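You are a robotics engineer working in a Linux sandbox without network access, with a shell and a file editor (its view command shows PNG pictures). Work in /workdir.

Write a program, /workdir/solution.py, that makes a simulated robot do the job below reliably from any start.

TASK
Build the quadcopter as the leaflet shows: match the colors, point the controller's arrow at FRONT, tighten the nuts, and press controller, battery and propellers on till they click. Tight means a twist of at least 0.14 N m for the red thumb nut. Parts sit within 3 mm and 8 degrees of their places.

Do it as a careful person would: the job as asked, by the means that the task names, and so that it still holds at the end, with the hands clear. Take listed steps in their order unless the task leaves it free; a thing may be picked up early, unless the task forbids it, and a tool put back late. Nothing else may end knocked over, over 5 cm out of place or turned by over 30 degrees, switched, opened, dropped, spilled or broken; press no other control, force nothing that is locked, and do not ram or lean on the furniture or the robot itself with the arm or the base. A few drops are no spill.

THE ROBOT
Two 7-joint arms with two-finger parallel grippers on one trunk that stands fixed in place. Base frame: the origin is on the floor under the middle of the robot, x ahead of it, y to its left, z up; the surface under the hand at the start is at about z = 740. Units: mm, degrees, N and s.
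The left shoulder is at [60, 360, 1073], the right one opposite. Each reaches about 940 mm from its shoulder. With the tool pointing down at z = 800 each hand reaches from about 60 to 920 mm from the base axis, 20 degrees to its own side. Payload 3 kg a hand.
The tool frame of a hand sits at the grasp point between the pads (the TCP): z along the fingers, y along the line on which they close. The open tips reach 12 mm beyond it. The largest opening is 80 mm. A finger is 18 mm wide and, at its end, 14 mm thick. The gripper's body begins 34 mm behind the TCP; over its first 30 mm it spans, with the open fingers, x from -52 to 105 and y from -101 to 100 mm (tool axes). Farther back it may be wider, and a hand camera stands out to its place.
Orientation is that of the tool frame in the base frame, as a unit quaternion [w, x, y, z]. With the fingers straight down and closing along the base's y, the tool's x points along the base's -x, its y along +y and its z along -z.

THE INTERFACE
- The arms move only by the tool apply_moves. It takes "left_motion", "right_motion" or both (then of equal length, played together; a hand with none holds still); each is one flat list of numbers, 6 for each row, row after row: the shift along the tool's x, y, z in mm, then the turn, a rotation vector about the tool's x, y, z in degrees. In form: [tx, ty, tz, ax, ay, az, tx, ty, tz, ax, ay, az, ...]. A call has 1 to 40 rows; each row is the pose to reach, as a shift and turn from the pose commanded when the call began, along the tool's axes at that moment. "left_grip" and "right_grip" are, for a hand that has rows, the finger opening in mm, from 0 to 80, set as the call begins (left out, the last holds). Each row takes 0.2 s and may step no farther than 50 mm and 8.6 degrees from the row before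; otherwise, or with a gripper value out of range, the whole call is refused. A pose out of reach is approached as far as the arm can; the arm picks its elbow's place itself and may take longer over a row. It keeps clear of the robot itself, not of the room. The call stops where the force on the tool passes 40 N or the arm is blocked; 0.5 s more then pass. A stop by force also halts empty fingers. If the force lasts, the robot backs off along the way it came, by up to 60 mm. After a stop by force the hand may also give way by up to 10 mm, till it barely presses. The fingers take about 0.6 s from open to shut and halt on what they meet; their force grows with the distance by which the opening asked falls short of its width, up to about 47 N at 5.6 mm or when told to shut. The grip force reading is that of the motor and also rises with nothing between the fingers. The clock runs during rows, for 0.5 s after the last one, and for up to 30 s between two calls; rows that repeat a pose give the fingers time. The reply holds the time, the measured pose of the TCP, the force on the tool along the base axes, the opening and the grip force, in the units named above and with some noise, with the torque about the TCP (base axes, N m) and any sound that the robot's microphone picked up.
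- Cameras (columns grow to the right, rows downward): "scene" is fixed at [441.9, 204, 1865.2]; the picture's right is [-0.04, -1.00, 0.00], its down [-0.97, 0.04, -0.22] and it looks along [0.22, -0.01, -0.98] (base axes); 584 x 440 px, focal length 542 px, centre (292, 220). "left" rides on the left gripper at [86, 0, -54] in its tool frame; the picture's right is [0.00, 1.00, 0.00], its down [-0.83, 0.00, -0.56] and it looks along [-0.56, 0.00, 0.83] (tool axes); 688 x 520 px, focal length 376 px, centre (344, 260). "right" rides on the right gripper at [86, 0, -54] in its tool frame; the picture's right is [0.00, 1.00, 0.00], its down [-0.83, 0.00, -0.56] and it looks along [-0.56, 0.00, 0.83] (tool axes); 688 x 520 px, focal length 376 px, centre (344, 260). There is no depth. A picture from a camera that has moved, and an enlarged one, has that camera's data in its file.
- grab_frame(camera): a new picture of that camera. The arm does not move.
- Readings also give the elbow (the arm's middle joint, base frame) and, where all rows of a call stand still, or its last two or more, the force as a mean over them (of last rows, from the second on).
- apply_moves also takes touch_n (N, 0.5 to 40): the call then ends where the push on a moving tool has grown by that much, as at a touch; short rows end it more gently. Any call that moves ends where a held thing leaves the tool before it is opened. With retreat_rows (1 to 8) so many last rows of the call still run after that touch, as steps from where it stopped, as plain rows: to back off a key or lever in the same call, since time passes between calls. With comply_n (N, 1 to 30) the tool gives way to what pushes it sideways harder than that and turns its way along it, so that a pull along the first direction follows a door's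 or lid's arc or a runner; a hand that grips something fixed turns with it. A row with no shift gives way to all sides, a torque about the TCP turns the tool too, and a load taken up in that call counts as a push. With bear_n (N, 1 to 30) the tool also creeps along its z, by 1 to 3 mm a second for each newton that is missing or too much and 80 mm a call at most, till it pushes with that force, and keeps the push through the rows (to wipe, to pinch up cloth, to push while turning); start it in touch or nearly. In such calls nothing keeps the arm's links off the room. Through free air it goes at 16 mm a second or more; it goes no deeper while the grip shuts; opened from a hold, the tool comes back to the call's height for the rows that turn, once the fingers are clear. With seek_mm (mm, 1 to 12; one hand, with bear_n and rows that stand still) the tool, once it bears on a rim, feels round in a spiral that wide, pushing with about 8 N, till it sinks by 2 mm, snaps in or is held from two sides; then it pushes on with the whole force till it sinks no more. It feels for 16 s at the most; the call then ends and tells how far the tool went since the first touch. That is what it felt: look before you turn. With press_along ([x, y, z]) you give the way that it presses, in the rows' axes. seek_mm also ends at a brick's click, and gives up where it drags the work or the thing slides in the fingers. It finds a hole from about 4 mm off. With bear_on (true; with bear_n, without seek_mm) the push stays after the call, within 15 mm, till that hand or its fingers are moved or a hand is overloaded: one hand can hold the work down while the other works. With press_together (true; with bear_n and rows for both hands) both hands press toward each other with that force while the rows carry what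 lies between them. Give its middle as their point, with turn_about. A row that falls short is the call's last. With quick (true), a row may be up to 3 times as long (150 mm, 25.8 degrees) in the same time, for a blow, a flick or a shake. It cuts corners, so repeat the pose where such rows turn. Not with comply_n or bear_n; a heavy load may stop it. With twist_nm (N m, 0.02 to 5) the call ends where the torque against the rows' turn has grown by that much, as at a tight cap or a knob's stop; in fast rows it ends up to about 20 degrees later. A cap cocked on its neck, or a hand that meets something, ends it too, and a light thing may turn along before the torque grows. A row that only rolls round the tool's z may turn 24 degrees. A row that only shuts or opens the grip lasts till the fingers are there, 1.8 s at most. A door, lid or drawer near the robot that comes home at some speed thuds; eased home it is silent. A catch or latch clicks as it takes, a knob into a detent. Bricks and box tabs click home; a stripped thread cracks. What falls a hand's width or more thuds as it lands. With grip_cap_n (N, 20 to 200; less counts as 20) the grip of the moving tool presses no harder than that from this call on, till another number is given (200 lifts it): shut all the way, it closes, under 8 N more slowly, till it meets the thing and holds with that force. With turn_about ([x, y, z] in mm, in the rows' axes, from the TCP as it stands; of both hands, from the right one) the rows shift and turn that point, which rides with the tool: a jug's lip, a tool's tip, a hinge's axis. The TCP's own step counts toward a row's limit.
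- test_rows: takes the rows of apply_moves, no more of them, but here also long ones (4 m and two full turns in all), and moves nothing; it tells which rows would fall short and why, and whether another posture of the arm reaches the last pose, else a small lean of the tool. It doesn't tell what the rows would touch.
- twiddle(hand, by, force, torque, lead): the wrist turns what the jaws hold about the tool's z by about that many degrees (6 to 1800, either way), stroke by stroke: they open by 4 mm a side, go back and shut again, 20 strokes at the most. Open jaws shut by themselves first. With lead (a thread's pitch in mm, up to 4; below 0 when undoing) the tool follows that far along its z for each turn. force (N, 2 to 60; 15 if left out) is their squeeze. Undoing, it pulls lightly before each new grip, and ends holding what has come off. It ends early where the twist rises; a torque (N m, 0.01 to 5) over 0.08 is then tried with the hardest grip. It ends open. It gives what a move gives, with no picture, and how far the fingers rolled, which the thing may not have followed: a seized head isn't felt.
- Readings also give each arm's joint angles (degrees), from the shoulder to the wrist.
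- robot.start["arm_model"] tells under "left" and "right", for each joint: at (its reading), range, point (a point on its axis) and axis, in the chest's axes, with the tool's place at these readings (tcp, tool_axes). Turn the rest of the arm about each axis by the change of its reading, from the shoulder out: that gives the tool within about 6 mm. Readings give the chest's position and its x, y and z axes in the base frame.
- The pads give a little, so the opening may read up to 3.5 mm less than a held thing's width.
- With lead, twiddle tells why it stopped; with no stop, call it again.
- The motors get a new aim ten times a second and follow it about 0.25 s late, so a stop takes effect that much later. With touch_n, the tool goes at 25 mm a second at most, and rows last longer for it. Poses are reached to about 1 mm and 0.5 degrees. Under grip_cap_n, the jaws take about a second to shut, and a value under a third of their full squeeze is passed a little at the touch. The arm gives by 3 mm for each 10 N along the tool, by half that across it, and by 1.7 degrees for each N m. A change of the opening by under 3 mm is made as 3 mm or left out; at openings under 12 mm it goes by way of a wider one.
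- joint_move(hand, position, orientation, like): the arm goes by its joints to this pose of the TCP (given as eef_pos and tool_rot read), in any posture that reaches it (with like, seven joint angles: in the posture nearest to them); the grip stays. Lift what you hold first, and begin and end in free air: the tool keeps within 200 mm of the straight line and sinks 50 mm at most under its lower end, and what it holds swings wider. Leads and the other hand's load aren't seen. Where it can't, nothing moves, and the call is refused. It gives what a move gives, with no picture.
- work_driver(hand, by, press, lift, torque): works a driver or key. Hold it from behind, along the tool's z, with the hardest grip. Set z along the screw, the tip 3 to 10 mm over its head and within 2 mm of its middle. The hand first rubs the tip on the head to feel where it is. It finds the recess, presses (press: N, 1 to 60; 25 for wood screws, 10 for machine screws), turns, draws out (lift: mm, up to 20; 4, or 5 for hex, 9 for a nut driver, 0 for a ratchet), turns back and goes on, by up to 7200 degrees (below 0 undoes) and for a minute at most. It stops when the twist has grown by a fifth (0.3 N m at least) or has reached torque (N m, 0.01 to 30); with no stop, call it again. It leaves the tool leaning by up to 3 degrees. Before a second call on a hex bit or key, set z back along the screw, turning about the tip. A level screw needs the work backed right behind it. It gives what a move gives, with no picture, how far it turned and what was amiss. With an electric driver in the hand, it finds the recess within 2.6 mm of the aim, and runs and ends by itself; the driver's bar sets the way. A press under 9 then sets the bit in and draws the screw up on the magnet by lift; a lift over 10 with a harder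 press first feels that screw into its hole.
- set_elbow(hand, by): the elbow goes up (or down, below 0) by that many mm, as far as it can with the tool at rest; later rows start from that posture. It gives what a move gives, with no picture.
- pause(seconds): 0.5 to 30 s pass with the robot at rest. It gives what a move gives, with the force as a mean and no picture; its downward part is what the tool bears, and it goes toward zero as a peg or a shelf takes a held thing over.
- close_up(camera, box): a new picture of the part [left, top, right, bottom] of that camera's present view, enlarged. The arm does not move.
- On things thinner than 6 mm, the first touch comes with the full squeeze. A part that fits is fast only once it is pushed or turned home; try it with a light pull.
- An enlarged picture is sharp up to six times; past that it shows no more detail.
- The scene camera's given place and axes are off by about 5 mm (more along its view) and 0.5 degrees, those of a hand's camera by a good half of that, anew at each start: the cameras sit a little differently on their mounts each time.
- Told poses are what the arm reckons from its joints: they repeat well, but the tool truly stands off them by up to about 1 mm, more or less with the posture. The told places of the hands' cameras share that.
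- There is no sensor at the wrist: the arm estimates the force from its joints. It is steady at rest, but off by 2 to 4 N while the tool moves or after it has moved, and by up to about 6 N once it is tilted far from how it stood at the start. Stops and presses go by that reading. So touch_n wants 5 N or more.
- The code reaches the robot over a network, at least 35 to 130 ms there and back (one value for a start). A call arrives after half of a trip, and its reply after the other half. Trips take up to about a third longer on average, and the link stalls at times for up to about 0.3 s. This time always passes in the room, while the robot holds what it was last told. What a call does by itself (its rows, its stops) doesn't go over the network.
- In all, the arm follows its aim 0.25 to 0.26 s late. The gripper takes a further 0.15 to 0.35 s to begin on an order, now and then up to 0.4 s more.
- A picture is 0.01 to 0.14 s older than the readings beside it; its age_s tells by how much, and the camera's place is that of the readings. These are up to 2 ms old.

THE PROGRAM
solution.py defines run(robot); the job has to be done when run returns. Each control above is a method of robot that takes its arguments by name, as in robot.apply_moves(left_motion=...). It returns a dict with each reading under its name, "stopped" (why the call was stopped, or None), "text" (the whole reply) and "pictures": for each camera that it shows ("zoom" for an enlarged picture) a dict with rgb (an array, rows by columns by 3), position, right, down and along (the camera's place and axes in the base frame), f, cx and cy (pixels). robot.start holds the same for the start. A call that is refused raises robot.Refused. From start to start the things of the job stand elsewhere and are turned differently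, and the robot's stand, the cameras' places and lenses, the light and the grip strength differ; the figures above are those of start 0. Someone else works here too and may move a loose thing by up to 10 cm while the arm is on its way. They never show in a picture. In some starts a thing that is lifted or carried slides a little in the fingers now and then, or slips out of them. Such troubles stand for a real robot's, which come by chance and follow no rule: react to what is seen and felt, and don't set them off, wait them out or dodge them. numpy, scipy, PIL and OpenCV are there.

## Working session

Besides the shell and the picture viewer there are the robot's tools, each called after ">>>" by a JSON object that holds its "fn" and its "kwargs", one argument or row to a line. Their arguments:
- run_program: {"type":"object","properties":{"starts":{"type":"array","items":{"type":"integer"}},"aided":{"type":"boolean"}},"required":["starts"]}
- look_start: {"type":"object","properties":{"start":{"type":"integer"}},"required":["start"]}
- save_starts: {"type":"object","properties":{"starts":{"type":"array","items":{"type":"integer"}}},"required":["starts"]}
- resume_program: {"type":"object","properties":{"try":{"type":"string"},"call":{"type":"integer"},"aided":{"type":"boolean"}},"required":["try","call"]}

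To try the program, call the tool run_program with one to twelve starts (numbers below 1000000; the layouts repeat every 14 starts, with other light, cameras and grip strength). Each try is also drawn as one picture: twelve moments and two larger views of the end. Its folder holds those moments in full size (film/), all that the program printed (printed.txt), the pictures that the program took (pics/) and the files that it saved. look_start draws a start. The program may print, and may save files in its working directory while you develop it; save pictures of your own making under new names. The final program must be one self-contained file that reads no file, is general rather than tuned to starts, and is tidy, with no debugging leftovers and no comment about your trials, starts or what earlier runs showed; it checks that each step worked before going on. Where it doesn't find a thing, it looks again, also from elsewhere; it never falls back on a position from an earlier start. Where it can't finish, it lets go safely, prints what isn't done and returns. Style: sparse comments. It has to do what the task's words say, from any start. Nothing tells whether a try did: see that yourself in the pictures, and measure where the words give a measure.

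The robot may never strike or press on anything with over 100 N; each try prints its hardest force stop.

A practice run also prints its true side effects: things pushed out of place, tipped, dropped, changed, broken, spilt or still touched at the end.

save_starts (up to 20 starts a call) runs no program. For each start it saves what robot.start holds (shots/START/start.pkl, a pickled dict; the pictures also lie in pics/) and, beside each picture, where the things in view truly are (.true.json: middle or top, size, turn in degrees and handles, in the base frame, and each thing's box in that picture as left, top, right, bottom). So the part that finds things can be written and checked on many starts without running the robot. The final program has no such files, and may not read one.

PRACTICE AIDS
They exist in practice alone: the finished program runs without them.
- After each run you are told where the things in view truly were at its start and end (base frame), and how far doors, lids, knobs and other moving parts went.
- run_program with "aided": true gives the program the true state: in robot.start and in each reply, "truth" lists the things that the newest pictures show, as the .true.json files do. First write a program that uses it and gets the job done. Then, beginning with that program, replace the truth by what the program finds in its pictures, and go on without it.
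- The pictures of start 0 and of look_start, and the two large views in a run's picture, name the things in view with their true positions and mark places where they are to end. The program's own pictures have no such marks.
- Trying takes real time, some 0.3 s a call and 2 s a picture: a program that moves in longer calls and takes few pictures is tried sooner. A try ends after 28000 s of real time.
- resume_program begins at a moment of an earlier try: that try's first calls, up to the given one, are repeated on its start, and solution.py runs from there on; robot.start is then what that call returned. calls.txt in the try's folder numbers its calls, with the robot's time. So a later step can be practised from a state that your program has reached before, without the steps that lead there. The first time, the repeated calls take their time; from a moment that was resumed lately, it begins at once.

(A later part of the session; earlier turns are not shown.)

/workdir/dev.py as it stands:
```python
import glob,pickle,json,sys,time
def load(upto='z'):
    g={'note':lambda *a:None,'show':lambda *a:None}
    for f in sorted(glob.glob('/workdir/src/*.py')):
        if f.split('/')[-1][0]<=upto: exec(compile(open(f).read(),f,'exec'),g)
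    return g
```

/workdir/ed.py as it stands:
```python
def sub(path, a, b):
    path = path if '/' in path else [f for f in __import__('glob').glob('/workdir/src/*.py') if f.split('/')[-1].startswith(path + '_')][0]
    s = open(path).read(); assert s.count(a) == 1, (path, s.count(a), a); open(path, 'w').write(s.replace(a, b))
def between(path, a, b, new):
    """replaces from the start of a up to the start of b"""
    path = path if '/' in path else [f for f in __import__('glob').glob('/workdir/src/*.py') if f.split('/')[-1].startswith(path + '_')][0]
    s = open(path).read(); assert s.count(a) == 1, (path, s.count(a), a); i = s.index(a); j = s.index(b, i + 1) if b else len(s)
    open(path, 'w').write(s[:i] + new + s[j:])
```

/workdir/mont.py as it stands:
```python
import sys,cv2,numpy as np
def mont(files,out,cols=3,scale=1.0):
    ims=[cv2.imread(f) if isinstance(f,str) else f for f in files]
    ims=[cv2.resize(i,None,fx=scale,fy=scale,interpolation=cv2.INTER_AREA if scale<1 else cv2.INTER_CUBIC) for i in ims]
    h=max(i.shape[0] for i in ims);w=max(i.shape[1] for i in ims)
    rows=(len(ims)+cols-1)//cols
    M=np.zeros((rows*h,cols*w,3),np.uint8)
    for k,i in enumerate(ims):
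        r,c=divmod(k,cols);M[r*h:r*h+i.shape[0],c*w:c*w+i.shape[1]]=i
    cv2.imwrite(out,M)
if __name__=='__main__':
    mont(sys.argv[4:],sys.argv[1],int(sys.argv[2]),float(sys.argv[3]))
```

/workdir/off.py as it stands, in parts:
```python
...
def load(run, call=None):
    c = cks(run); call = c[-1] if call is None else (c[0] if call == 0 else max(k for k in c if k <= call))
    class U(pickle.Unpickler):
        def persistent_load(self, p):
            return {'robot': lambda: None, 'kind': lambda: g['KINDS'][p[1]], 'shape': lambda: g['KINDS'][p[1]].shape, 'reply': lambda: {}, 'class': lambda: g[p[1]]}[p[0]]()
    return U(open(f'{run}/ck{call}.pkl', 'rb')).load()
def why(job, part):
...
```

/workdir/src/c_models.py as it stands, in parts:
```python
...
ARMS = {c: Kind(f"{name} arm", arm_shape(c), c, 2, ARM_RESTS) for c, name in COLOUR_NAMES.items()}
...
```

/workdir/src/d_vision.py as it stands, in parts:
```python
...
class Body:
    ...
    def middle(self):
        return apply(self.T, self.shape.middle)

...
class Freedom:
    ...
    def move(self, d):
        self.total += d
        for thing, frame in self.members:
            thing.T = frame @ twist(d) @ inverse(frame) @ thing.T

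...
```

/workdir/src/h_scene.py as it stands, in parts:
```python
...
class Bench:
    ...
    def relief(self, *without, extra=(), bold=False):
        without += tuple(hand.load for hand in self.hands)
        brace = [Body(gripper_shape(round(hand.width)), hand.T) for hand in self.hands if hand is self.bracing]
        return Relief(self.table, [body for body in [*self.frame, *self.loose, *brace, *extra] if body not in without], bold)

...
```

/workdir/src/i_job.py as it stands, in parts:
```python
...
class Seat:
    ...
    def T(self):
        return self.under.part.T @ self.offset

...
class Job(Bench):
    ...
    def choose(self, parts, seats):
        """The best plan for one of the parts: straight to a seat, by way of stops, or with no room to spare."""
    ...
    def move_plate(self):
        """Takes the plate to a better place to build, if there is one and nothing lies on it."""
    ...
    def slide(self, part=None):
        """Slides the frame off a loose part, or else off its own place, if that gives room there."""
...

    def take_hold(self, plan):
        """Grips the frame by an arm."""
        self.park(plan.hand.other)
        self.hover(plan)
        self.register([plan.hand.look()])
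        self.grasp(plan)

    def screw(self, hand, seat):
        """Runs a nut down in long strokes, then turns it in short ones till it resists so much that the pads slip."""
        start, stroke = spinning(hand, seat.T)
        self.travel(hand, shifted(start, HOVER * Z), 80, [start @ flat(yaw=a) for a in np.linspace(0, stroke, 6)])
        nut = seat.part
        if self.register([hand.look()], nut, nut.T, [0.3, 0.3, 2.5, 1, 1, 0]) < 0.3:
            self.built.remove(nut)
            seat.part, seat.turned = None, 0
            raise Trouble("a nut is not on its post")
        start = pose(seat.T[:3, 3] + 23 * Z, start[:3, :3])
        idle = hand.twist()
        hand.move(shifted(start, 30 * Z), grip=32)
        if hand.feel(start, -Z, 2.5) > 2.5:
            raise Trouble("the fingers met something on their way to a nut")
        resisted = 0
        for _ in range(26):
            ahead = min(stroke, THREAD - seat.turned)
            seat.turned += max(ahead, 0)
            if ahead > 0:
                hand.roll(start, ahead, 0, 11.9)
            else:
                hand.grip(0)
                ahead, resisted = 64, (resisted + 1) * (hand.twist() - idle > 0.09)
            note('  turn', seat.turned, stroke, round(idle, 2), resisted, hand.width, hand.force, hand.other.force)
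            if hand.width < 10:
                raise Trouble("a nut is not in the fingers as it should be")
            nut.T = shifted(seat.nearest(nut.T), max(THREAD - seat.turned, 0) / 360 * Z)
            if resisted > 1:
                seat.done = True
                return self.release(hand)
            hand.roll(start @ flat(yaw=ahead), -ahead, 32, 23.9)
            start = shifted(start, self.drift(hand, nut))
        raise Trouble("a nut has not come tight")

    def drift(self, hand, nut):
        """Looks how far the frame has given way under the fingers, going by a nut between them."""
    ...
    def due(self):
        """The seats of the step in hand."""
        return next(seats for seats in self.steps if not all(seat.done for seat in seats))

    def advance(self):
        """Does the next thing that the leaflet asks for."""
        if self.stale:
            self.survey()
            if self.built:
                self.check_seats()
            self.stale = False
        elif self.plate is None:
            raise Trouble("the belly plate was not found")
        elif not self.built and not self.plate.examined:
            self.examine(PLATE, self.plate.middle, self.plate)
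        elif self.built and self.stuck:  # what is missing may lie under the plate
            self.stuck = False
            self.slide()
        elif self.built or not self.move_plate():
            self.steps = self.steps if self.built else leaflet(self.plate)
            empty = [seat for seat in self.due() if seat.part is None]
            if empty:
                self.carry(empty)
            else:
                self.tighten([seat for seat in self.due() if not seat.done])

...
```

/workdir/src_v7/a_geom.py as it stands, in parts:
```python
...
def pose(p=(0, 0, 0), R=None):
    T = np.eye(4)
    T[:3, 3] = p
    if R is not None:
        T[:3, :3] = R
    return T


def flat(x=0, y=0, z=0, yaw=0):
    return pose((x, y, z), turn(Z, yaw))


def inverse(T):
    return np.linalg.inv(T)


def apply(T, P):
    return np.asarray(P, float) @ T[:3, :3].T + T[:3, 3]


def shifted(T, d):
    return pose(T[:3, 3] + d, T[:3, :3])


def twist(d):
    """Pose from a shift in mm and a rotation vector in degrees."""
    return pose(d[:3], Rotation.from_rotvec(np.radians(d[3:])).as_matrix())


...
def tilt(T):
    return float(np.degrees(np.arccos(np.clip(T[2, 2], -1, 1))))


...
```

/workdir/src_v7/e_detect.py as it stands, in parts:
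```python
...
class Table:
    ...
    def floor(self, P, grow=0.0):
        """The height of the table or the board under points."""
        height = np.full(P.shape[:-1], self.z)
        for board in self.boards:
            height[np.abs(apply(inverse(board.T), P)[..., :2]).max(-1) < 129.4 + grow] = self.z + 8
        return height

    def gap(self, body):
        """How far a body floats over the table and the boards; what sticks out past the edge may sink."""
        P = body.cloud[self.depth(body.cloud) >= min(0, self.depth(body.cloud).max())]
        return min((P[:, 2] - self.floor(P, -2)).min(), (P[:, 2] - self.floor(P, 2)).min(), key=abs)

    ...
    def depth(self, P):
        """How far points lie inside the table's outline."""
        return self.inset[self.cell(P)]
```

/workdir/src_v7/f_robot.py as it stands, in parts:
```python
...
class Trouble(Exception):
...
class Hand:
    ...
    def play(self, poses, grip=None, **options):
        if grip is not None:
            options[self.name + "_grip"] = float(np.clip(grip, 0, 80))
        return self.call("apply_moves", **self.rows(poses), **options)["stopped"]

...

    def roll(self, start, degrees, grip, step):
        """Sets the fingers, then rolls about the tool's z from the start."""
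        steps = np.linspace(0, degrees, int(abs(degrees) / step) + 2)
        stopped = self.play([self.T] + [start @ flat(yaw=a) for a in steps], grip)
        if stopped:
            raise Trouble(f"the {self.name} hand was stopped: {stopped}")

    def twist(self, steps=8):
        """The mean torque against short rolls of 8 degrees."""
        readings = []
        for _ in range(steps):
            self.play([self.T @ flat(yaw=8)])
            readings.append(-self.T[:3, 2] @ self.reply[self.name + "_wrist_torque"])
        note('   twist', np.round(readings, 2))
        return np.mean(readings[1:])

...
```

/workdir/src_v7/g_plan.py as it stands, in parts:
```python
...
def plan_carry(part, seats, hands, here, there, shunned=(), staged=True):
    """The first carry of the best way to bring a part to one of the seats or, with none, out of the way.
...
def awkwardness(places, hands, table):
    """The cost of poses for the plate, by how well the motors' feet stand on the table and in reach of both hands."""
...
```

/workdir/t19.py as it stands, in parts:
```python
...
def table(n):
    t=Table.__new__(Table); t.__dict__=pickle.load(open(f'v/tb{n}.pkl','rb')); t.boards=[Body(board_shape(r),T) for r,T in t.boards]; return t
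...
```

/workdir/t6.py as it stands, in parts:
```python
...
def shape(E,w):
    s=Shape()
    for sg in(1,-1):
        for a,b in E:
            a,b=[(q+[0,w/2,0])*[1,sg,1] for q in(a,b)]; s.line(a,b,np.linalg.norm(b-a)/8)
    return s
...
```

View /workdir/v/a.png

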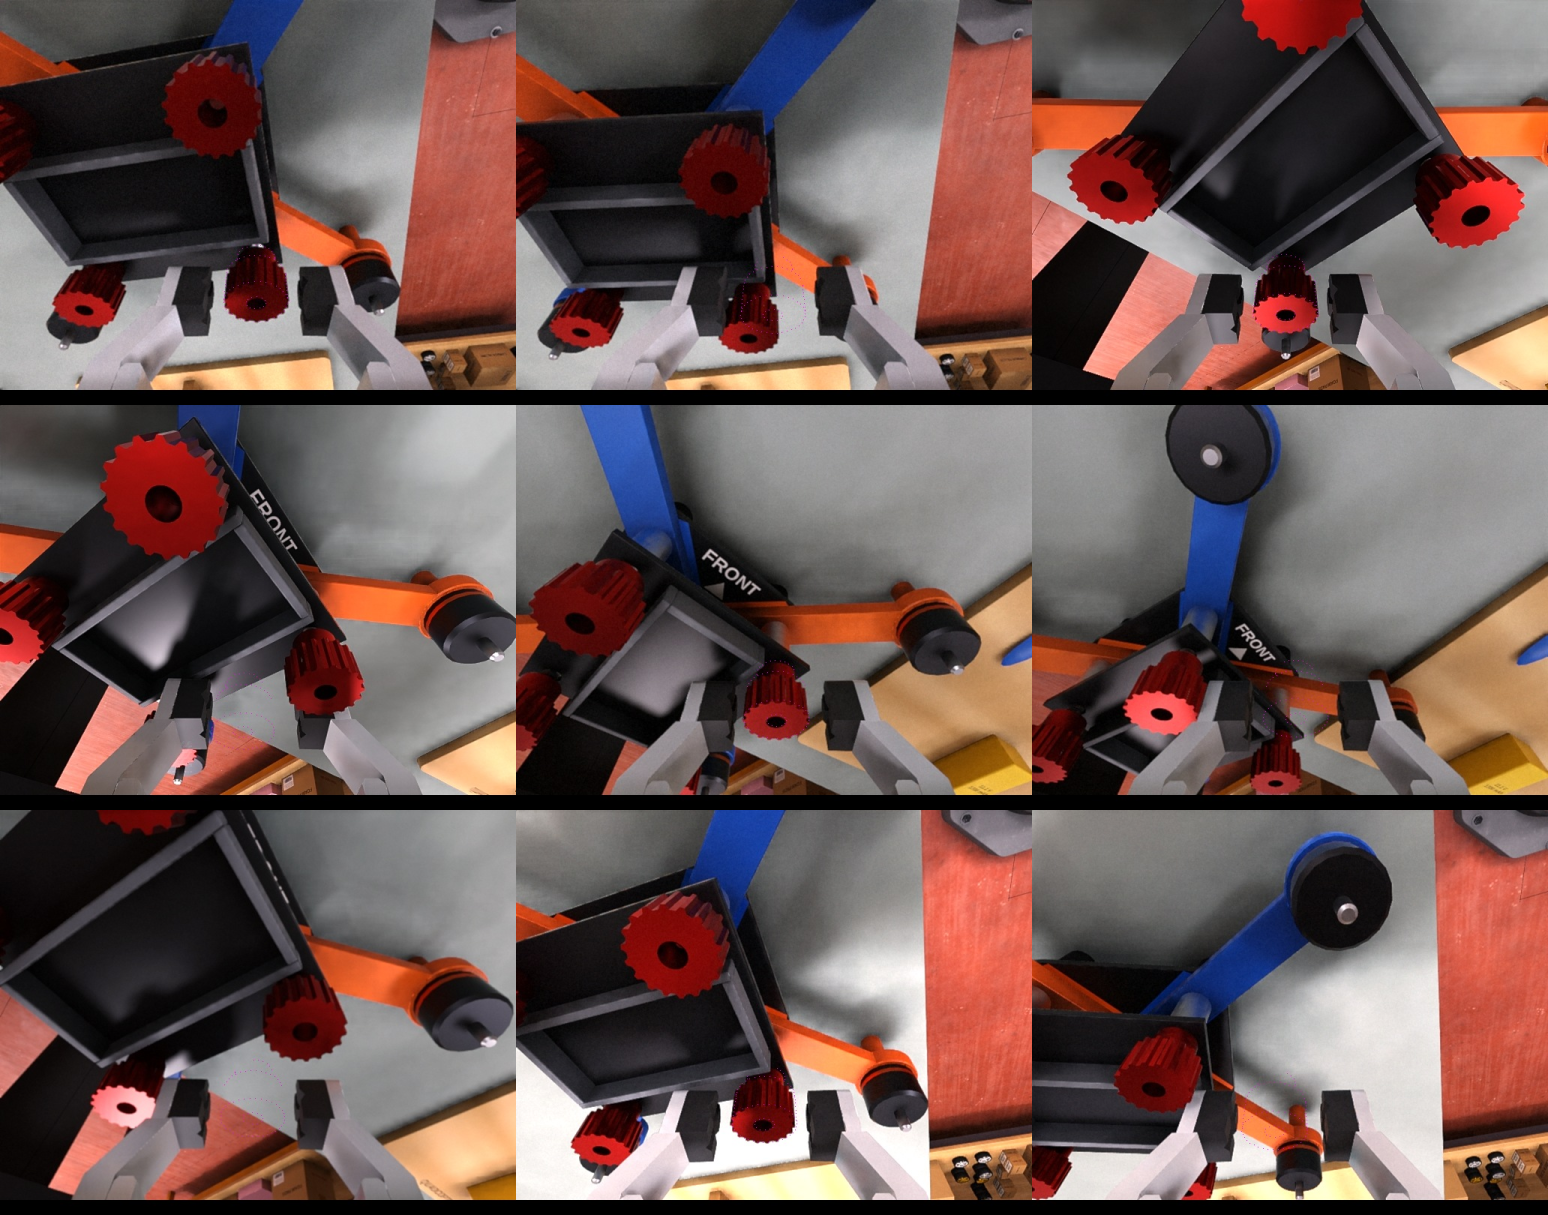

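```bash
cd /workdir; cat > e1.py <<'E'
from ed import *
between('f', '    def roll(self', '    def twist(self', '''    def roll(self, degrees, grip, step, lift=0.0):
        """Sets the fingers, then rises and rolls about the tool's z."""
        steps = np.linspace(0, degrees, int(abs(degrees) / step) + 2)
        stopped = self.play([self.T] + [shifted(self.T, lift * Z) @ flat(yaw=a) for a in steps], grip)
        if stopped:
            raise Trouble(f"the {self.name} hand was stopped: {stopped}")

''')
sub('i', "start = pose(seat.T[:3, 3] + 23 * Z, start[:3, :3])", "start = pose(seat.T[:3, 3] + 24 * Z, start[:3, :3])")
sub('i', "hand.roll(start, ahead, 0, 11.9)", "hand.roll(ahead, 0, 11.9)")
sub('i', '''            hand.roll(start @ flat(yaw=ahead), -ahead, 32, 23.9)
            start = shifted(start, self.drift(hand, nut))
''', '''            hand.roll(-ahead, 34, 23.9, 8)  # over the bay's walls
            start = shifted(start, self.drift(hand, nut))
            hand.move(start)
''')
E
python3 e1.py; cat > t53.py <<'E'
import off, sys, numpy as np, cv2
g = off.g; G = type('G', (), g)
for run, call in [('runs/031_start133', 1277), ('runs/031_start137', 1218)]:
    job = off.load(run, call)
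    part = [b for b in job.loose if 'prop' in b.kind.name][0]
    print(run, part.T.round(2), part.middle, job.table.gap(part), job.table.floor(part.middle[None]) - job.table.z)
    off.why(job, part)
    for staged, bold in [(True, False), (True, True)]:
        p = G.plan_carry(part, [s.T for s in job.due() if s.part is None and s.kind is part.kind], job.hands, job.relief(part, bold=bold), job.relief(part), (), staged)
        print(bold, p.cost, p.width, p.final)
E
python3 t53.py; ls runs/031_start133/*exam* runs/031_start137/*exam* | tail -12; diff src_v6/g_plan.py src/g_plan.py | grep -A3 -B3 PROPELLER_PINCHES; grep -n -A2 "^PROPELLER_PINCHES" src_v5/g_plan.py
```

```text
runs/031_start133 [[   0.97   -0.04    0.25  787.2 ]
 [   0.25    0.03   -0.97 -400.83]
 [   0.04    1.      0.04  754.96]
 [   0.      0.      0.      1.  ]] [ 789.31 -409.06  755.28] 0.12967539903365832 [8.]
   w13.7 n88 reach 32 (best 39) jaw 0 palm 40 r&j 0 r&p 32 all 0; best jaw in reach -3.3
   w16.8 n939 reach 336 (best 41) jaw 96 palm 616 r&j 40 r&p 256 all 34; best jaw in reach 5.6
False inf 13.7 True
True inf 13.7 True
runs/031_start137 [[   0.44   -0.      0.9   832.28]
 [   0.9     0.06   -0.44 -383.96]
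 [  -0.05    1.      0.03  755.37]
 [   0.      0.      0.      1.  ]] [ 839.9 -387.7  755.6] 0.03946972560913764 [8.]
   w13.7 n88 reach 0 (best -27) jaw 16 palm 40 r&j 0 r&p 0 all 0; best jaw in reach -99.0
   w16.8 n939 reach 442 (best 33) jaw 88 palm 668 r&j 88 r&p 350 all 66; best jaw in reach 5.0
False inf 13.7 False
True inf 13.7 False
runs/031_start137/s0193_exam.jpg
runs/031_start137/s0273_exam.jpg
runs/031_start137/s1124_exam.jpg
runs/031_start137/s1270_exam.jpg
runs/031_start137/s1323_exam.jpg
runs/031_start137/s1374_exam.jpg
runs/031_start137/s1411_exam.jpg
runs/031_start137/s1479_exam.jpg
runs/031_start137/s1529_exam.jpg
runs/031_start137/s1576_exam.jpg
runs/031_start137/s1625_exam.jpg
runs/031_start137/s1675_exam.jpg
>         return (least - 10 * np.maximum(apart - 2, 0)).max(1)
> 
171c182
< PROPELLER_PINCHES = [((0, 0, 8), Y, 13.7, 7, 0, True), ((0, 0, 16.2), X, 13.7, 7, 1, False),
---
> PROPELLER_PINCHES = [((0, 0, 8), Y, 13.7, 7, 0, True), ((0, 0, 10.5), X, 13.7, 10, 0.5, False),
231a243,251
> def awkwardness(places, hands, table):
>     """The cost of poses for the plate, by how well the motors' feet stand on the table and in reach of both hands."""
171:PROPELLER_PINCHES = [((0, 0, 8), Y, 13.7, 7, 0, True), ((0, 0, 16.2), X, 13.7, 7, 1, False),
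172-                     ((0, 0, 8.5), Z, 16.8, 7, 1, False), ((0, 0, 8.5), Z, 16.8, 14, 1, False)]
173-HANDLING = {handling.kind: handling for handling in [
```

```bash
cd /workdir; cat > e1.py <<'E'
from ed import *
sub('g', "((0, 0, 10.5), X, 13.7, 10, 0.5, False),\n", "((0, 0, 10.5), X, 13.7, 10, 0.5, False), ((0, 0, 16.2), X, 13.7, 7, 1.5, False),\n")
E
python3 e1.py; python3 t53.py | grep -v "^ \[\|^   w"; cat t30.py; cat t39.py; grep -n "plan .*propeller" runs/028_start77/dev.txt runs/028_start81/dev.txt | cut -c1-170
```

```text
runs/031_start133 [[   0.97   -0.04    0.25  787.2 ]
False inf 13.7 True
True 20.753614016186347 16.8 False
runs/031_start137 [[   0.44   -0.      0.9   832.28]
False 30.695604280307276 16.8 False
True 32.269586559698766 16.8 False
"""all layouts: detect on saved survey, plan every part; prints only hard cases"""
import dev,sv,off,time,sys,pickle,os
g=off.g; globals().update({k:v for k,v in g.items() if not k.startswith('__')})
base=off.load('runs/025_start33',0); base.detours=0
for n in map(int,sys.argv[1:]):
    f=f'v/scene{n}.pkl'
    if not os.path.exists(f):
        V,tb=sv.setup(g,n); F=Finder(V,tb,[]); B=[b for k in KINDS for b in F.find(k,k.count)]
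        tb.chart([v for v in V if v.tag=='survey'],B)
        pickle.dump(([(KINDS.index(b.kind),b.T,b.quality) for b in B],{k:v for k,v in tb.__dict__.items() if k!='boards'},[(b.T,len(b.shape.solids)>5) for b in tb.boards]),open(f,'wb'))
    B,d,boards=pickle.load(open(f,'rb'))
    tb=Table.__new__(Table); tb.__dict__.update(d); tb.boards=[Body(board_shape(r),T) for T,r in boards]
    job=base; job.table=tb; job.loose=[]; job.built=[]
    for k,T,q in B:
        b=Body(KINDS[k].shape,T,KINDS[k]); b.quality=q; job.add([b])
    arms=[b for b in job.loose if b.kind in ARMS.values()]
    places,cost=building_sites(job.plate,job.hands,job.relief(job.plate),job.relief(job.plate,*arms)); job.plate.T=places[cost.argmin()]
    out=[f'{n}: site {cost.min():.1f} lacking {[k.name for k in KINDS if job.lacking(k)]}']
    steps=leaflet(job.plate)
    for seats in steps:
        for seat in seats:
            parts=[p for p in job.loose if p.kind is seat.kind]
            if not parts: continue
            t=time.time(); job.steps=steps; pl=job.choose(parts,[seat]); p=pl.part if pl else parts[0]
            if not pl: print(n,p.kind.name,p.middle.round(),'NONE'); off.why(job,p); c=job.clearing(parts,[seat]); print(c and (c.part.kind.name,c.cost,c.goal[:3,3]))
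            elif pl.cost>4:
                G=inverse(pl.grip)
                print(n,p.kind.name,p.middle.round(),round(tilt(p.T)),f'cost {pl.cost:.1f} w{pl.width} tilt {180-tilt(pl.start@pl.grip):.0f}->{180-tilt(pl.goal@pl.grip):.0f} rest {tilt(pl.goal):.0f}',apply(G,p.shape.middle).round(1),f'{time.time()-t:.0f}s',flush=True)
            p.T=seat.T; job.loose.remove(p); job.built.append(p); seat.part=p
    print(*out,flush=True)
"""t39.py RUN CALL KIND REST.. : drops a part at random places and plays the plans through"""
import off, sys, time, numpy as np
g = off.g; G = type('G', (), g)
run, call, name = sys.argv[1], int(sys.argv[2]), sys.argv[3].replace('_', ' ')
rng = np.random.default_rng(1)
for rest in sys.argv[4:]:
    roll, pitch = map(float, rest.split(','))
    for trial in range(int(__import__('os').environ.get('N', 5))):
        job = off.load(run, call); job.shunned = []; job.detours = 0
        part = next(b for b in job.loose if b.kind.name == name)
        seats = [s for ss in job.steps for s in ss if s.kind is part.kind and s.part is None]
        for k in range(200):
            R = G.turn(G.Z, rng.uniform(0, 360)) @ G.turn(G.Y, pitch) @ G.turn(G.X, roll)
            P = np.r_[rng.uniform(570, 820), np.sign(part.middle[1]) * rng.uniform(90, 480), 0]
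            if __import__('os').environ.get('NEAR'): P = job.plate.T[:3, 3] * [1, 1, 0] + rng.uniform(55, 170) * G.turn(G.Z, np.sign(part.middle[1]) * rng.uniform(20, 160)) @ G.X
            T = G.pose(P - R @ part.shape.middle, R)
            T[2, 3] = job.table.floor(P) - (part.shape.corners @ R[2]).min()
            rel = job.relief(part)
            if rel.gaps(T[None], part.shape.cloud, 2)[0][0] > -1 and job.table.depth(P) > 15: break
        part.T = T; line = []; t = time.time()
        for hop in range(6):
            plan = job.choose([part], seats) or job.clearing([part], seats)
            if not plan: line.append('NONE'); break
            line.append(f"{plan.part.kind.name[:6] if plan.part is not part else ''} {plan.hand.name[0]}{plan.cost:.0f} w{plan.width:.0f} {180 - G.tilt(plan.start @ plan.grip):.0f}>{180 - G.tilt(plan.goal @ plan.grip):.0f} t{G.tilt(plan.goal):.0f}")
            if plan.final: break
            body = plan.part; body.T = plan.goal
            H = G.HANDLING[body.kind]
            if all(abs((plan.goal[2, :3] @ S[2]) - 1) > 1e-3 for S0 in H.stands for S in [(G.pose(R=S0) @ tw)[:3, :3] for tw in H.twins]):
                up = plan.goal[:3, 2]; lean = G.unit(np.cross(up, G.Z)); S = H.stands[0]
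                R = G.turn(lean, G.tilt(plan.goal) if G.tilt(plan.goal) < 90 else G.tilt(plan.goal) - 180) @ plan.goal[:3, :3]
                M = body.middle; body.T = G.pose(M - R @ body.shape.middle, R); body.T[2, 3] = job.table.floor(M) - (body.shape.corners @ R[2]).min()
        print(name, rest, P[:2].round(), G.apply(G.inverse(job.plate.T), P)[:2].round(), ' | '.join(line), f'{time.time() - t:.0f}s', flush=True)
runs/028_start77/dev.txt:353:[974 1599s 4087 c183] plan orange propeller right 1.6 True [ 794. -363.  755.] 0 13.7 tilts 0 0
runs/028_start77/dev.txt:370:[1003 1636s 4155 c187] plan blue propeller right 1.6 True [ 791. -305.  755.] 0 13.7 tilts 0 0
runs/028_start77/dev.txt:383:[1031 1668s 4209 c190] plan blue propeller right 2.5 True [ 799. -479.  755.] 0 13.7 tilts 8 8
runs/028_start77/dev.txt:397:[1062 1707s 4290 c202] plan orange propeller right 20.1 False [ 789. -409.  754.] 88 16.8 tilts 3 0
runs/028_start77/dev.txt:404:[1089 1757s 4349 c212] plan orange propeller right 8.6 False [ 646. -609.  747.] 90 13.7 tilts 15 45
runs/028_start77/dev.txt:411:[1114 1800s 4401 c213] plan orange propeller right 1.0 True [ 682. -396.  755.] 0 13.7 tilts 0 0
runs/028_start81/dev.txt:373:[1048 1800s 4490 c251] plan orange propeller right 1.6 True [ 817. -310.  756.] 0 13.7 tilts 0 0
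runs/028_start81/dev.txt:390:[1077 1837s 4568 c255] plan orange propeller right 2.0 True [ 815. -253.  756.] 0 13.7 tilts 0 0
runs/028_start81/dev.txt:410:[1107 1878s 4656 c259] plan blue propeller right 3.5 True [ 813. -195.  756.] 0 13.7 tilts 0 0
runs/028_start81/dev.txt:427:[1140 1928s 4767 c278] plan blue propeller right 21.5 False [ 840. -387.  756.] 88 13.7 tilts 3 0
runs/028_start81/dev.txt:434:[1165 1981s 4828 c288] plan blue propeller right 13.3 False [ 656. -511.  747.] 89 13.7 tilts 15 45
runs/028_start81/dev.txt:441:[1190 2024s 4881 c295] plan blue propeller right 5.7 True [ 659. -517.  748.] 0 13.7 tilts 23 23
runs/028_start81/dev.txt:449:[1232 2080s 4956 c306] plan blue propeller right 14.4 False [ 697. -448.  747.] 88 13.7 tilts 14 45
runs/028_start81/dev.txt:457:[1259 2128s 5013 c315] plan blue propeller right 6.2 True [ 661. -517.  748.] 0 13.7 tilts 22 23
```

```bash
cd /workdir; echo 131; grep -B8 -A3 "TROUBLE" runs/031_start131/dev.txt | cut -c1-220; echo 134;  grep -B9 "TROUBLE the blue prop\|TROUBLE the frame" runs/031_start134/dev.txt | cut -c1-220; echo 135; grep -B6 "TROUBLE the" runs/031_start135/dev.txt | cut -c1-220
```

```text
131
[629 887s 1624 c106]   turn 282 282 -0.04 0 21.0 [0.4 1.3 1.1] [-1.5  0.9  1.2]
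[631 892s 1641 c106]   drift 0.74 [-0.1  0.4  0. ] [-0.3  0.2  0. ]
[632 898s 1671 c106]   turn 564 282 -0.04 0 20.7 [0.5 0.3 0.5] [-1.6  1.1  0.5]
[634 902s 1687 c106]   drift 0.75 [-0.1  1.3  0. ] [-1.2  0.5  0. ]
[635 908s 1719 c106]   turn 846 282 -0.04 0 20.7 [2.1 2.5 0.4] [-2.7  0.5  0.4]
[637 912s 1735 c106]   drift 0.71 [0.2 0.3 0. ] [-0.4 -0.1 -0. ]
[638 918s 1761 c106]   turn 1128 282 -0.04 0 21.0 [1.6 1.2 4.2] [-0.4  3.2  0.3]
[639 922s 1780 c106]    said ['stopped in row 14 (left hand): the force on the tool passed its limit at 43 N (the readings are from after the stop); the commanded pose is now the me']
[639 922s 1780 c106] TROUBLE the left hand was stopped: stopped in row 14 (left hand): the force on the tool passed its limit at 43 N (the readings are from after the stop); the commanded pose is now the measured one
[676 988s 1840 c108] follow 0 [ 3.3 -2.2 -0.1 -0.   0.   1.2] 0.26
[676 988s 1840 c108] follow 1 [11.4 -1.7  1.5 -0.   0.3  4.4] 0.68
[676 988s 1841 c109]   reg [0.75, 0.73] [] [11.8 -1.8  1.9 -0.1  0.1  4.6]
134
[1213 1857s 4043 c155] follow 1 [12.   6.3 -0.1  0.1 -0.  -5.2] 0.64
[1213 1857s 4043 c155]   reg [0.64] [] [11.9  6.2 -0.   0.1 -0.  -5.1]
[1216 1864s 4060 c155]   shove [ -0.8  -0.  -22.2] [-2.3 -2.8  6.6] 
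[1219 1867s 4066 c156] follow 0 [-3.4 -2.6 -1.2  0.1  0.   1. ] 0.17
[1219 1867s 4066 c156] follow 1 [-11.1  -7.7  -0.4  -0.1  -0.    3.9] 0.7
[1219 1867s 4067 c157]   reg [0.7] [] [-11.   -7.7  -0.4  -0.1  -0.    3.9]
[1222 1875s 4085 c157]   shove [ -0.8  -0.5 -22.9] [-4.5 -1.7  5.2] 
[1226 1878s 4093 c158]   reg [0.79, 0.71] [0.85, 0.73] [-6.5 -4.1  0.1  0.  -0.   1.7]
[1226 1878s 4093 c158]   check 0.79 [0.1 0.3 1.2] 13.3
[1226 1878s 4093 c158] TROUBLE the blue propeller is not seated
--
[1289 1971s 4188 c165]   hold [ 0.7 -0.  -0.6  0.1 -0.4  0. ]
[1293 1976s 4198 c165]   in [ 0.07  0.5   1.14 -0.04  0.12  0.02] [ 0.  -0.3  4.2]
[1294 1978s 4208 c165]   press 15 [-1.38 -3.27 -3.16] [-6.4 -1.9 13.6] 
[1295 1981s 4219 c165]   press 30 [ -1.22  -4.5  -28.8 ] [-11.7  -4.   25.1] 
[1296 1982s 4229 c165]    said ['stopped in row 5 (left hand): the force on the tool passed its limit at 45 N (the readings are from after the stop); the commanded pose is now the mea']
[1296 1982s 4229 c165]   shove held [ -0.49  -5.64 -30.21] [-4.3  0.9  5. ] 
[1299 1986s 4244 c165] follow 0 [ 2.3 -2.3 -0.1  0.   0.  -1.5] 0.1
[1299 1986s 4245 c165] follow 1 [ 6.  -6.3  0.   0.   0.  -4.9] 0.17
[1299 1986s 4245 c166] follow 2 [ 5.5 -7.3 -0.1  0.   0.  -5.2] 0.14
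[1299 1986s 4246 c166] TROUBLE the frame is not where it was
135
[356 512s 699 c89]   hold [-0.   0.1 -0.   0.2  0.   0. ]
[360 519s 706 c89]   in [-0.43 -0.17 -0.27 -0.34 -0.06 -0.18] [-1.2 -0.1  0.7]
[364 521s 710 c89]   reg [0.83, 0.81] [0.79, 0.78] [-0.1 -0.   0.1 -0.  -0.  -0.2]
[364 521s 710 c89]   check 0.79 [ 0.2 -0.4 -0.4] 0.4
[365 523s 711 c90] plan controller left 0.0 True [695. 192. 754.] 0 39.4 tilts 0 0
[369 530s 717 c90]   pick controller 0.88 [-0.2 -0.6  0.  -0.  -0.  -0. ]
[372 535s 722 c90] TROUBLE the fingers met something on their way to the controller
--
[527 785s 997 c125]   hold [ 0.1  0.  -0.  -0.  -0.1 -0. ]
[531 792s 1005 c125]   in [ 0.23 -0.17 -0.52  0.07 -0.37  0.  ] [-0.4 -0.3  3. ]
[535 794s 1011 c126]   reg [0.8, 0.77] [0.75, 0.81] [ 0.1  0.1 -0.1 -0.1 -0.  -0. ]
[535 794s 1011 c126]   check 0.8 [-0.3 -0.  -0.1] 0.1
[536 796s 1060 c158] plan spacer left 19.6 False [872. 437. 747.] 90 12.9 tilts 10 0
[540 839s 1082 c158]    said ['left hand out of reach, approached as far as the arm can: row 1']
[542 839s 1083 c159] TROUBLE the spacer is not where it was
```

```bash
cd /workdir; cat > t54.py <<'E'
import off, sys, numpy as np
g = off.g; G = type('G', (), g)
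for call in (600, 800, 1100, 1190, 1280, 1440):
    job = off.load('runs/031_start134', call)
    feet = np.array([s.part.T[:3, 3] for s in job.steps[0]])
    print(call, job.plate.T[:2, 3], job.table.depth(feet), G.awkwardness(job.plate.T[None], job.hands, job.table))
E
python3 t54.py; awk '$1>=366 && $1<=376' runs/031_start135/trace.txt | cut -c1-260; awk '$1>=537 && $1<=543' runs/031_start135/trace.txt | cut -c1-260; python3 mont.py v/a.png 2 1 runs/031_start135/s0369_pick.jpg runs/031_start135/s0542_pick.jpg; grep -n "plan spacer\|pick spacer\|examine spacer" runs/031_start135/dev.txt | cut -c1-170
```

```text
600 [681.46  81.57] [189.  27.  24. 186.] [3.71]
800 [655.04  61.33] [183.  24. -24. 132.] [inf]
1100 [654.6   59.52] [183.  24. -21. 135.] [inf]
1190 [654.6   60.29] [180.  21. -21. 138.] [inf]
1280 [647.68  57.17] [174.  15. -27. 132.] [inf]
1440 [667.42  72.91] [195.  33.  -9. 150.] [inf]
366 522.9 test_rows {'left_motion': '25rows'}
367 530.2 apply_moves {'left_motion': '26rows', 'left_grip': 80.0} -> [694.3, 191.9, 816.9] yaw -90.2 lean [0.1 0.1] w 80.0 F [0.1, -1.3, 0.3] q [25, 39, -11, 102, 11, 40, -82] 
368 530.2 test_rows {'left_motion': '1rows'}
369 530.2 grab_frame {'camera': 'left'}
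370 531.6 apply_moves {'left_motion': '3rows', 'left_grip': 49.4} -> [695.5, 191.8, 806.8] yaw -90.2 lean [0.1 0.1] w 49.0 F [0.6, -0.7, 0.7] q [25, 40, -11, 101, 11, 39, -82] 
371 534.3 apply_moves {'left_motion': '12rows', 'touch_n': 7.0} -> [695.1, 191.7, 772.1] yaw -89.7 lean [-0.4 -0.2] w 49.0 F [0.3, -0.8, 0.0] q [24, 44, -9, 101, 12, 36, -82] stopped in row 10 (left hand): the force on the tool changed by as much as was asked;
372 535.3 apply_moves {'left_motion': '5rows', 'touch_n': 7.0} -> [694.4, 192.4, 772.2] yaw -90.2 lean [0.2 0.1] w 49.0 F [-0.4, 0.1, 1.1] q [24, 44, -10, 100, 11, 36, -82] stopped in row 2 (left hand): the force on the tool changed by as much as was asked; th
373 536.4 pause {'seconds': 0.5}
374 537.3 apply_moves {'left_motion': '1rows', 'left_grip': 60.0} -> [694.7, 192.8, 772.2] yaw -90.2 lean [ 0.2 -0. ] w 60.0 F [-0.1, 0.4, 0.2] q [24, 44, -10, 100, 11, 36, -82] 
375 538.9 apply_moves {'left_motion': '5rows'} -> [694.4, 192.6, 826.9] yaw -90.2 lean [0.1 0.1] w 60.0 F [-0.1, -0.6, -0.1] q [24, 38, -10, 102, 9, 41, -81] 
376 539.9 pause {'seconds': 0.5}
537 796.2 test_rows {'left_motion': '22rows'}
538 833.8 apply_moves {'left_motion': '30rows', 'left_grip': 80.0} -> [801.2, 295.0, 822.4] yaw 20.9 lean [ 0.2 -7. ] w 80.0 F [-0.3, -0.2, -0.9] q [20, 51, -19, 83, 21, 42, 15] 
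539 837.4 apply_moves {'left_motion': '15rows'} -> [861.2, 432.5, 811.5] yaw 91.5 lean [  0.7 -10.1] w 80.0 F [-1.1, 0.4, -0.6] q [12, 66, -28, 61, 34, 50, 72] 
540 838.7 set_elbow {'hand': 'left', 'by': 250} -> [861.1, 432.5, 811.6] yaw 91.5 lean [  0.7 -10.1] w 80.0 F [0.5, -0.4, -0.9] q [0, 62, -7, 62, 9, 46, 82] 
541 838.7 test_rows {'left_motion': '1rows'}
542 838.7 grab_frame {'camera': 'left'}
543 840.4 pause {'seconds': 0.5}
150:[454 684s 881 c112] examine spacer [873. 437. 746.] [(array([872., 437., 747.]), 0.75, 90)]
151:[455 686s 890 c116] plan spacer left 0.8 True [787. 427. 750.] 0 12.9 tilts 0 0
152:[459 697s 897 c116]   pick spacer 0.92 [ 0.2  0.  -0.  -0.   0.  -0. ]
162:[482 728s 932 c120] plan spacer left 0.8 True [660. 352. 758.] 0 12.9 tilts 0 0
163:[486 734s 936 c120]   pick spacer 0.93 [ 0.6  0.4 -0.  -0.   0.  -0. ]
173:[510 763s 973 c123] plan spacer left 0.8 True [685. 284. 757.] 0 12.9 tilts 0 0
174:[514 768s 977 c124]   pick spacer 0.99 [ 0.5 -0.1  0.1  0.  -0.  -0. ]
184:[536 796s 1060 c158] plan spacer left 19.6 False [872. 437. 747.] 90 12.9 tilts 10 0
193:[585 905s 1169 c193] plan spacer left 20.4 False [873. 436. 746.] 90 12.9 tilts 10 0
194:[589 936s 1188 c194]   pick spacer 0.66 [ 0.3  0.8 -0.  -7.7  1.3 -0.1]
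200:[610 967s 1215 c196] examine spacer [655. 496. 746.] [(array([652., 494., 747.]), 0.78, 90)]
201:[611 969s 1239 c216] plan spacer left 9.3 False [652. 494. 747.] 90 12.9 tilts 30 51
202:[615 996s 1254 c217]   pick spacer 1.05 [-0.4  0.3 -1.3 -6.2 -0.  -0. ]
207:[635 1028s 1286 c218] examine spacer [655. 495. 750.] [(array([657., 497., 749.]), 0.9, 0)]
208:[636 1030s 1288 c219] plan spacer left 0.8 True [657. 497. 749.] 0 12.9 tilts 0 0
209:[640 1036s 1293 c219]   pick spacer 0.93 [ 0.4  0.5  0.1 -0.   0.  -0. ]
```

View /workdir/v/a.png

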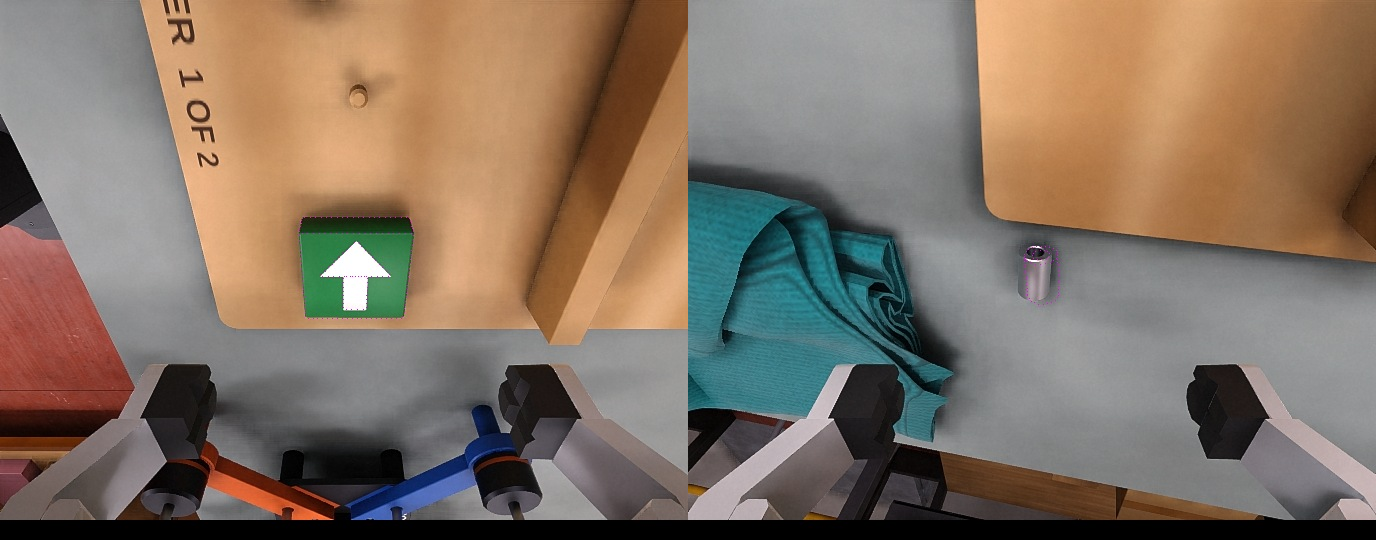

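```bash
cd /workdir; grep -n "controller" runs/031_start135/dev.txt | cut -c1-170; sed -n '/TROUBLE the fingers/,/plan controller/p' runs/031_start135/dev.txt | cut -c1-200; grep -h "pick " runs/031_start*/dev.txt | python3 -c "
import sys,re,numpy as np
for l in sys.stdin:
    v=np.array([float(x) for x in l[l.rindex('[')+1:l.rindex(']')].split()])
    if np.abs(v[:3]).max()>4: print(l.strip()[:150])
"
```

```text
129:[365 523s 711 c90] plan controller left 0.0 True [695. 192. 754.] 0 39.4 tilts 0 0
130:[369 530s 717 c90]   pick controller 0.88 [-0.2 -0.6  0.  -0.  -0.  -0. ]
131:[372 535s 722 c90] TROUBLE the fingers met something on their way to the controller
135:[414 628s 815 c107] seat controller 0 0.0 [   1.9   -1.8    3.8   -0.    -0.  -178. ]
136:[415 630s 816 c107] plan controller left 0.1 True [708. 222. 754.] 0 39.4 tilts 0 0
137:[420 636s 821 c108]   pick controller 0.85 [-0.  -0.2  0.1  0.  -0.  -0.1]
[372 535s 722 c90] TROUBLE the fingers met something on their way to the controller
[405 590s 767 c92]   reg [0.75, 0.75] [] [ 1.3  0.5  0.2 -0.1  0.   0.1]
[405 590s 788 c106] survey [('spacer', 0.83, 90), ('nut', 0.61, 0), ('blue pro', 0.56, 90)] []
[414 628s 814 c107]   reg [0.79, 0.81] [] [-0.6 -0.6 -0.1 -0.1  0.2 -0.1]
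[414 628s 815 c107] seat controller 0 0.0 [   1.9   -1.8    3.8   -0.    -0.  -178. ]
[415 630s 816 c107] plan controller left 0.1 True [708. 222. 754.] 0 39.4 tilts 0 0
[77 151s 292 c60]   pick blue arm 0.76 [-53.1  31.    0.   -0.    0.    4.1]
[420 587s 836 c114]   pick spacer 0.74 [-93.4  -4.5   6.8 -86.1  30.8 -30.8]
```

```bash
cd /workdir; cat > e1.py <<'E'
from ed import *
sub('i', '''        elif self.built and self.stuck:  # what is missing may lie under the plate
            self.stuck = False
            self.slide()
        elif self.built or not self.move_plate():
''', '''        elif not (self.shift_frame() if self.built else self.move_plate()):
''')
sub('i', '''    def take_hold(self, plan):''', '''    def shift_frame(self):
        """Slides the frame if a missing part may lie under it, or if a motor's foot has come off the table."""
        stuck, self.stuck = self.stuck, False
        feet = np.array([body.T[:3, 3] for body in self.built if body.kind in ARMS.values()])
        return (stuck or self.table.depth(feet).min() < 3) and self.slide()

    def take_hold(self, plan):''')
E
python3 e1.py; grep -n "plan .*propeller" runs/031_start135/dev.txt | cut -c1-150; (python3 t30.py 0 1 2 3 4 5 6 7 > v/t30a.txt 2>&1 & python3 t30.py 8 9 10 11 12 13 > v/t30b.txt 2>&1; wait); cut -c1-170 v/t30a.txt v/t30b.txt
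```

```text
441:[1271 2082s 4308 c275] plan blue propeller right 1.6 True [ 809. -253.  756.] 0 13.7 tilts 0 0
459:[1306 2127s 4386 c278] plan orange propeller right 1.6 True [ 805. -311.  756.] 0 13.7 tilts 0 0
480:[1338 2170s 4469 c282] plan orange propeller right 2.2 True [ 801. -369.  756.] 0 13.7 tilts 0 0
494:[1367 2209s 4552 c293] plan blue propeller right 16.6 False [ 786. -446.  758.] 89 13.7 tilts 10 52
501:[1397 2268s 4610 c294] plan blue propeller left 1.4 True [ 649. -131.  748.] 0 13.7 tilts 0 0
0 orange arm [824. 307. 758.] 97 cost 12.2 w11.7 tilt 9->4 rest 97 [-21.4 -41.4   9.8] 5s
0 blue propeller [ 758. -270.  756.] 0 cost 4.9 w13.7 tilt 15->15 rest 0 [0.1 0.  9.5] 17s
0: site 0.8 lacking []
1: site 0.4 lacking []
2 orange arm [804. 635. 759.] 14 cost 4.4 w27.6 tilt 12->12 rest 14 [-28.   20.7  31.1] 5s
2 blue propeller [ 814. -274.  756.] 0 cost 8.4 w13.7 tilt 0->20 rest 20 [0.  0.  6.5] 17s
2 blue propeller [ 837. -102.  756.] 0 cost 4.2 w13.7 tilt 15->15 rest 0 [0.1 0.  9.5] 9s
2: site 3.4 lacking []
3 orange arm [854. 268. 759.] 14 cost 4.4 w27.6 tilt 7->8 rest 14 [-31.1  20.7  27.2] 11s
3: site 0.4 lacking []
4 blue arm [581. 518. 757.] 98 cost 11.8 w7.8 tilt 26->20 rest 97 [-11.    1.6   3.1] 6s
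4: site 0.4 lacking []
5: site 0.4 lacking []
6 blue arm [774. 599. 758.] 95 cost 8.0 w27.6 tilt 29->68 rest 14 [-12.4  41.4  13.1] 5s
6 orange arm [750. 224. 752.] 96 cost 11.8 w27.6 tilt 4->4 rest 97 [-13.3 -41.4   6.2] 5s
6 blue propeller [ 791. -251.  756.] 0 cost 6.9 w13.7 tilt 0->0 rest 0 [0.  0.  6.5] 15s
6: site 1.4 lacking []
7 orange arm [805.  31. 753.] 98 cost 11.8 w7.8 tilt 20->20 rest 97 [-11.   -1.6   3.1] 5s
7 orange propeller [ 790. -408.  754.] 90 cost 20.9 w16.8 tilt 8->8 rest 90 [ 0.  0. 14.] 8s
7: site 0.4 lacking []
8 blue arm [877. 564. 763.] 10 cost 4.5 w27.6 tilt 25->26 rest 14 [-5.1 41.4 17.4] 4s
8 blue propeller [ 841. -253.  756.] 0 cost 7.9 w13.7 tilt 7->8 rest 0 [0.1 0.  6.5] 16s
8: site 3.9 lacking []
9 orange arm [921. 183. 754.] 89 cost 22.9 w11.7 tilt 38->31 rest 97 [ 17.1 -41.4  24.2] 9s
9 spacer [872. 441. 747.] 90 cost 19.8 w12.9 tilt 10->0 rest 90 [-5.1  0.  10. ] 28s
9 blue propeller [ 809. -253.  756.] 0 cost 5.1 w13.7 tilt 15->15 rest 0 [0.1 0.  9.5] 15s
9 blue propeller [ 787. -446.  755.] 88 cost 14.2 w16.8 tilt 2->0 rest 90 [0. 0. 7.] 8s
9: site 2.5 lacking []
10 blue arm [631. 223. 759.] 72 cost 5.5 w27.6 tilt 35->40 rest 14 [  8.1 -41.4  18.6] 4s
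10 orange arm [801.  99. 753.] 97 cost 14.3 w11.7 tilt 16->16 rest 97 [-20.  -41.4  15.2] 5s
10 blue propeller [ 835. -399.  756.] 0 cost 4.8 w13.7 tilt 15->15 rest 0 [-0.1  0.   9.5] 16s
10: site 2.6 lacking []
11 orange arm [828. 499. 759.] 103 cost 13.3 w7.8 tilt 13->8 rest 97 [-11.3   1.6   7.5] 5s
11 blue propeller [ 813. -195.  756.] 0 cost 5.9 w13.7 tilt 15->15 rest 0 [0.1 0.  9.5] 15s
11 blue propeller [ 840. -387.  755.] 89 cost 17.0 w13.7 tilt 2->0 rest 90 [-7.7  0.   7. ] 8s
11: site 2.5 lacking []
12 orange arm [766. 483. 760.] 96 cost 12.0 w7.8 tilt 11->13 rest 97 [11.  -1.6  8.9] 10s
12 orange arm [692. 214. 757.] 96 cost 13.1 w7.8 tilt 11->8 rest 97 [11.3 -1.6 10.5] 5s
12 spacer [712. 424. 758.] 0 cost 6.5 w12.9 tilt 0->0 rest 0 [-5.5  0.  12.1] 24s
12: site 0.4 lacking []
13 orange arm [839. 233. 756.] 124 cost 12.7 w11.7 tilt 8->31 rest 97 [17.1 41.4 20.1] 5s
13: site 0.4 lacking []
```

```bash
cd /workdir; cat > t55.py <<'E'
import off, sys, numpy as np, time
g = off.g; G = type('G', (), g)
rng = np.random.default_rng(0)
for run, call in [(sys.argv[1], int(sys.argv[2]))]:
    job = off.load(run, call); job.shunned = []
    part = [b for b in job.loose if 'prop' in b.kind.name][0]; T0 = part.T; seats = [s for s in job.due() if s.part is None]
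    for k in range(8):
        M = G.pose(G.apply(T0, part.shape.middle))
        part.T = M @ G.twist(rng.normal(size=6) * [0.8, 0.8, 0.3, 1.5, 1.5, 1.5]) @ G.inverse(M) @ T0
        t = time.time(); p = job.choose([part], seats)
        print(run[-3:], round(G.tilt(part.T)), p and (round(p.cost, 1), p.width, round(180 - G.tilt(p.start @ p.grip)), round(180 - G.tilt(p.goal @ p.grip)), round(G.tilt(p.goal)), G.apply(G.inverse(p.grip), [0, 0, 8.5]).round(1), p.goal[:3, 3].round()), f'{time.time() - t:.0f}s', flush=True)
E
(python3 t55.py runs/031_start133 1277 > v/t30a.txt 2>&1 & python3 t55.py runs/031_start137 1218 > v/t30b.txt 2>&1; wait); sed 's/np.float64//g; s/array//g' v/t30a.txt v/t30b.txt | cut -c1-170; python3 mont.py v/a.png 1 1 runs/031_start133/s1187_exam.jpg runs/031_start137/s1124_exam.jpg
```

```text
133 88 ((20.8), (16.8), 4, 0, 90, ([ 0.,  0., 14.]), ([ 646., -600.,  747.])) 10s
133 86 ((15.5), (13.7), 4, 52, 30, ([-7.6,  0. ,  8. ]), ([ 646., -605.,  744.])) 8s
133 87 ((19.3), (16.8), 18, 15, 90, ([ 0.,  0., 11.]), ([ 639., -605.,  747.])) 7s
133 90 ((20.8), (16.8), 4, 0, 90, ([ 0.,  0., 14.]), ([ 646., -600.,  747.])) 8s
133 86 ((20.8), (16.8), 4, 0, 90, ([ 0.,  0., 14.]), ([ 646., -600.,  747.])) 8s
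133 89 ((20.8), (16.8), 2, 0, 90, ([-5.5,  0. ,  7. ]), ([ 646., -600.,  747.])) 8s
133 89 ((20.8), (16.8), 4, 0, 90, ([ 0.,  0., 14.]), ([ 646., -600.,  747.])) 15s
133 88 ((19.6), (13.7), 2, 0, 90, ([7.7, 0. , 7. ]), ([ 646., -600.,  747.])) 8s
137 88 ((27.9), (13.7), 3, 0, 90, ([-7.7,  0. , 10. ]), ([ 755., -349.,  756.])) 17s
137 87 ((28.4), (13.7), 5, 0, 90, ([-7.7,  0. , 10. ]), ([ 755., -349.,  756.])) 15s
137 87 ((27.8), (13.7), 5, 0, 90, ([-7.7,  0. , 10. ]), ([ 755., -349.,  756.])) 16s
137 88 ((27.4), (13.7), 2, 0, 90, ([-7.7,  0. ,  7. ]), ([ 755., -349.,  756.])) 15s
137 87 ((28.9), (13.7), 5, 0, 90, ([-7.7,  0. , 10. ]), ([ 755., -349.,  756.])) 16s
137 89 ((29.5), (16.8), 28, 30, 90, ([-0.,  0., 11.]), ([ 648., -506.,  747.])) 15s
137 88 ((26.8), (13.7), 2, 0, 90, ([-7.7,  0. ,  7. ]), ([ 755., -349.,  756.])) 15s
137 90 ((29.3), (16.8), 26, 30, 90, ([-0.,  0., 11.]), ([ 648., -506.,  747.])) 15s
```

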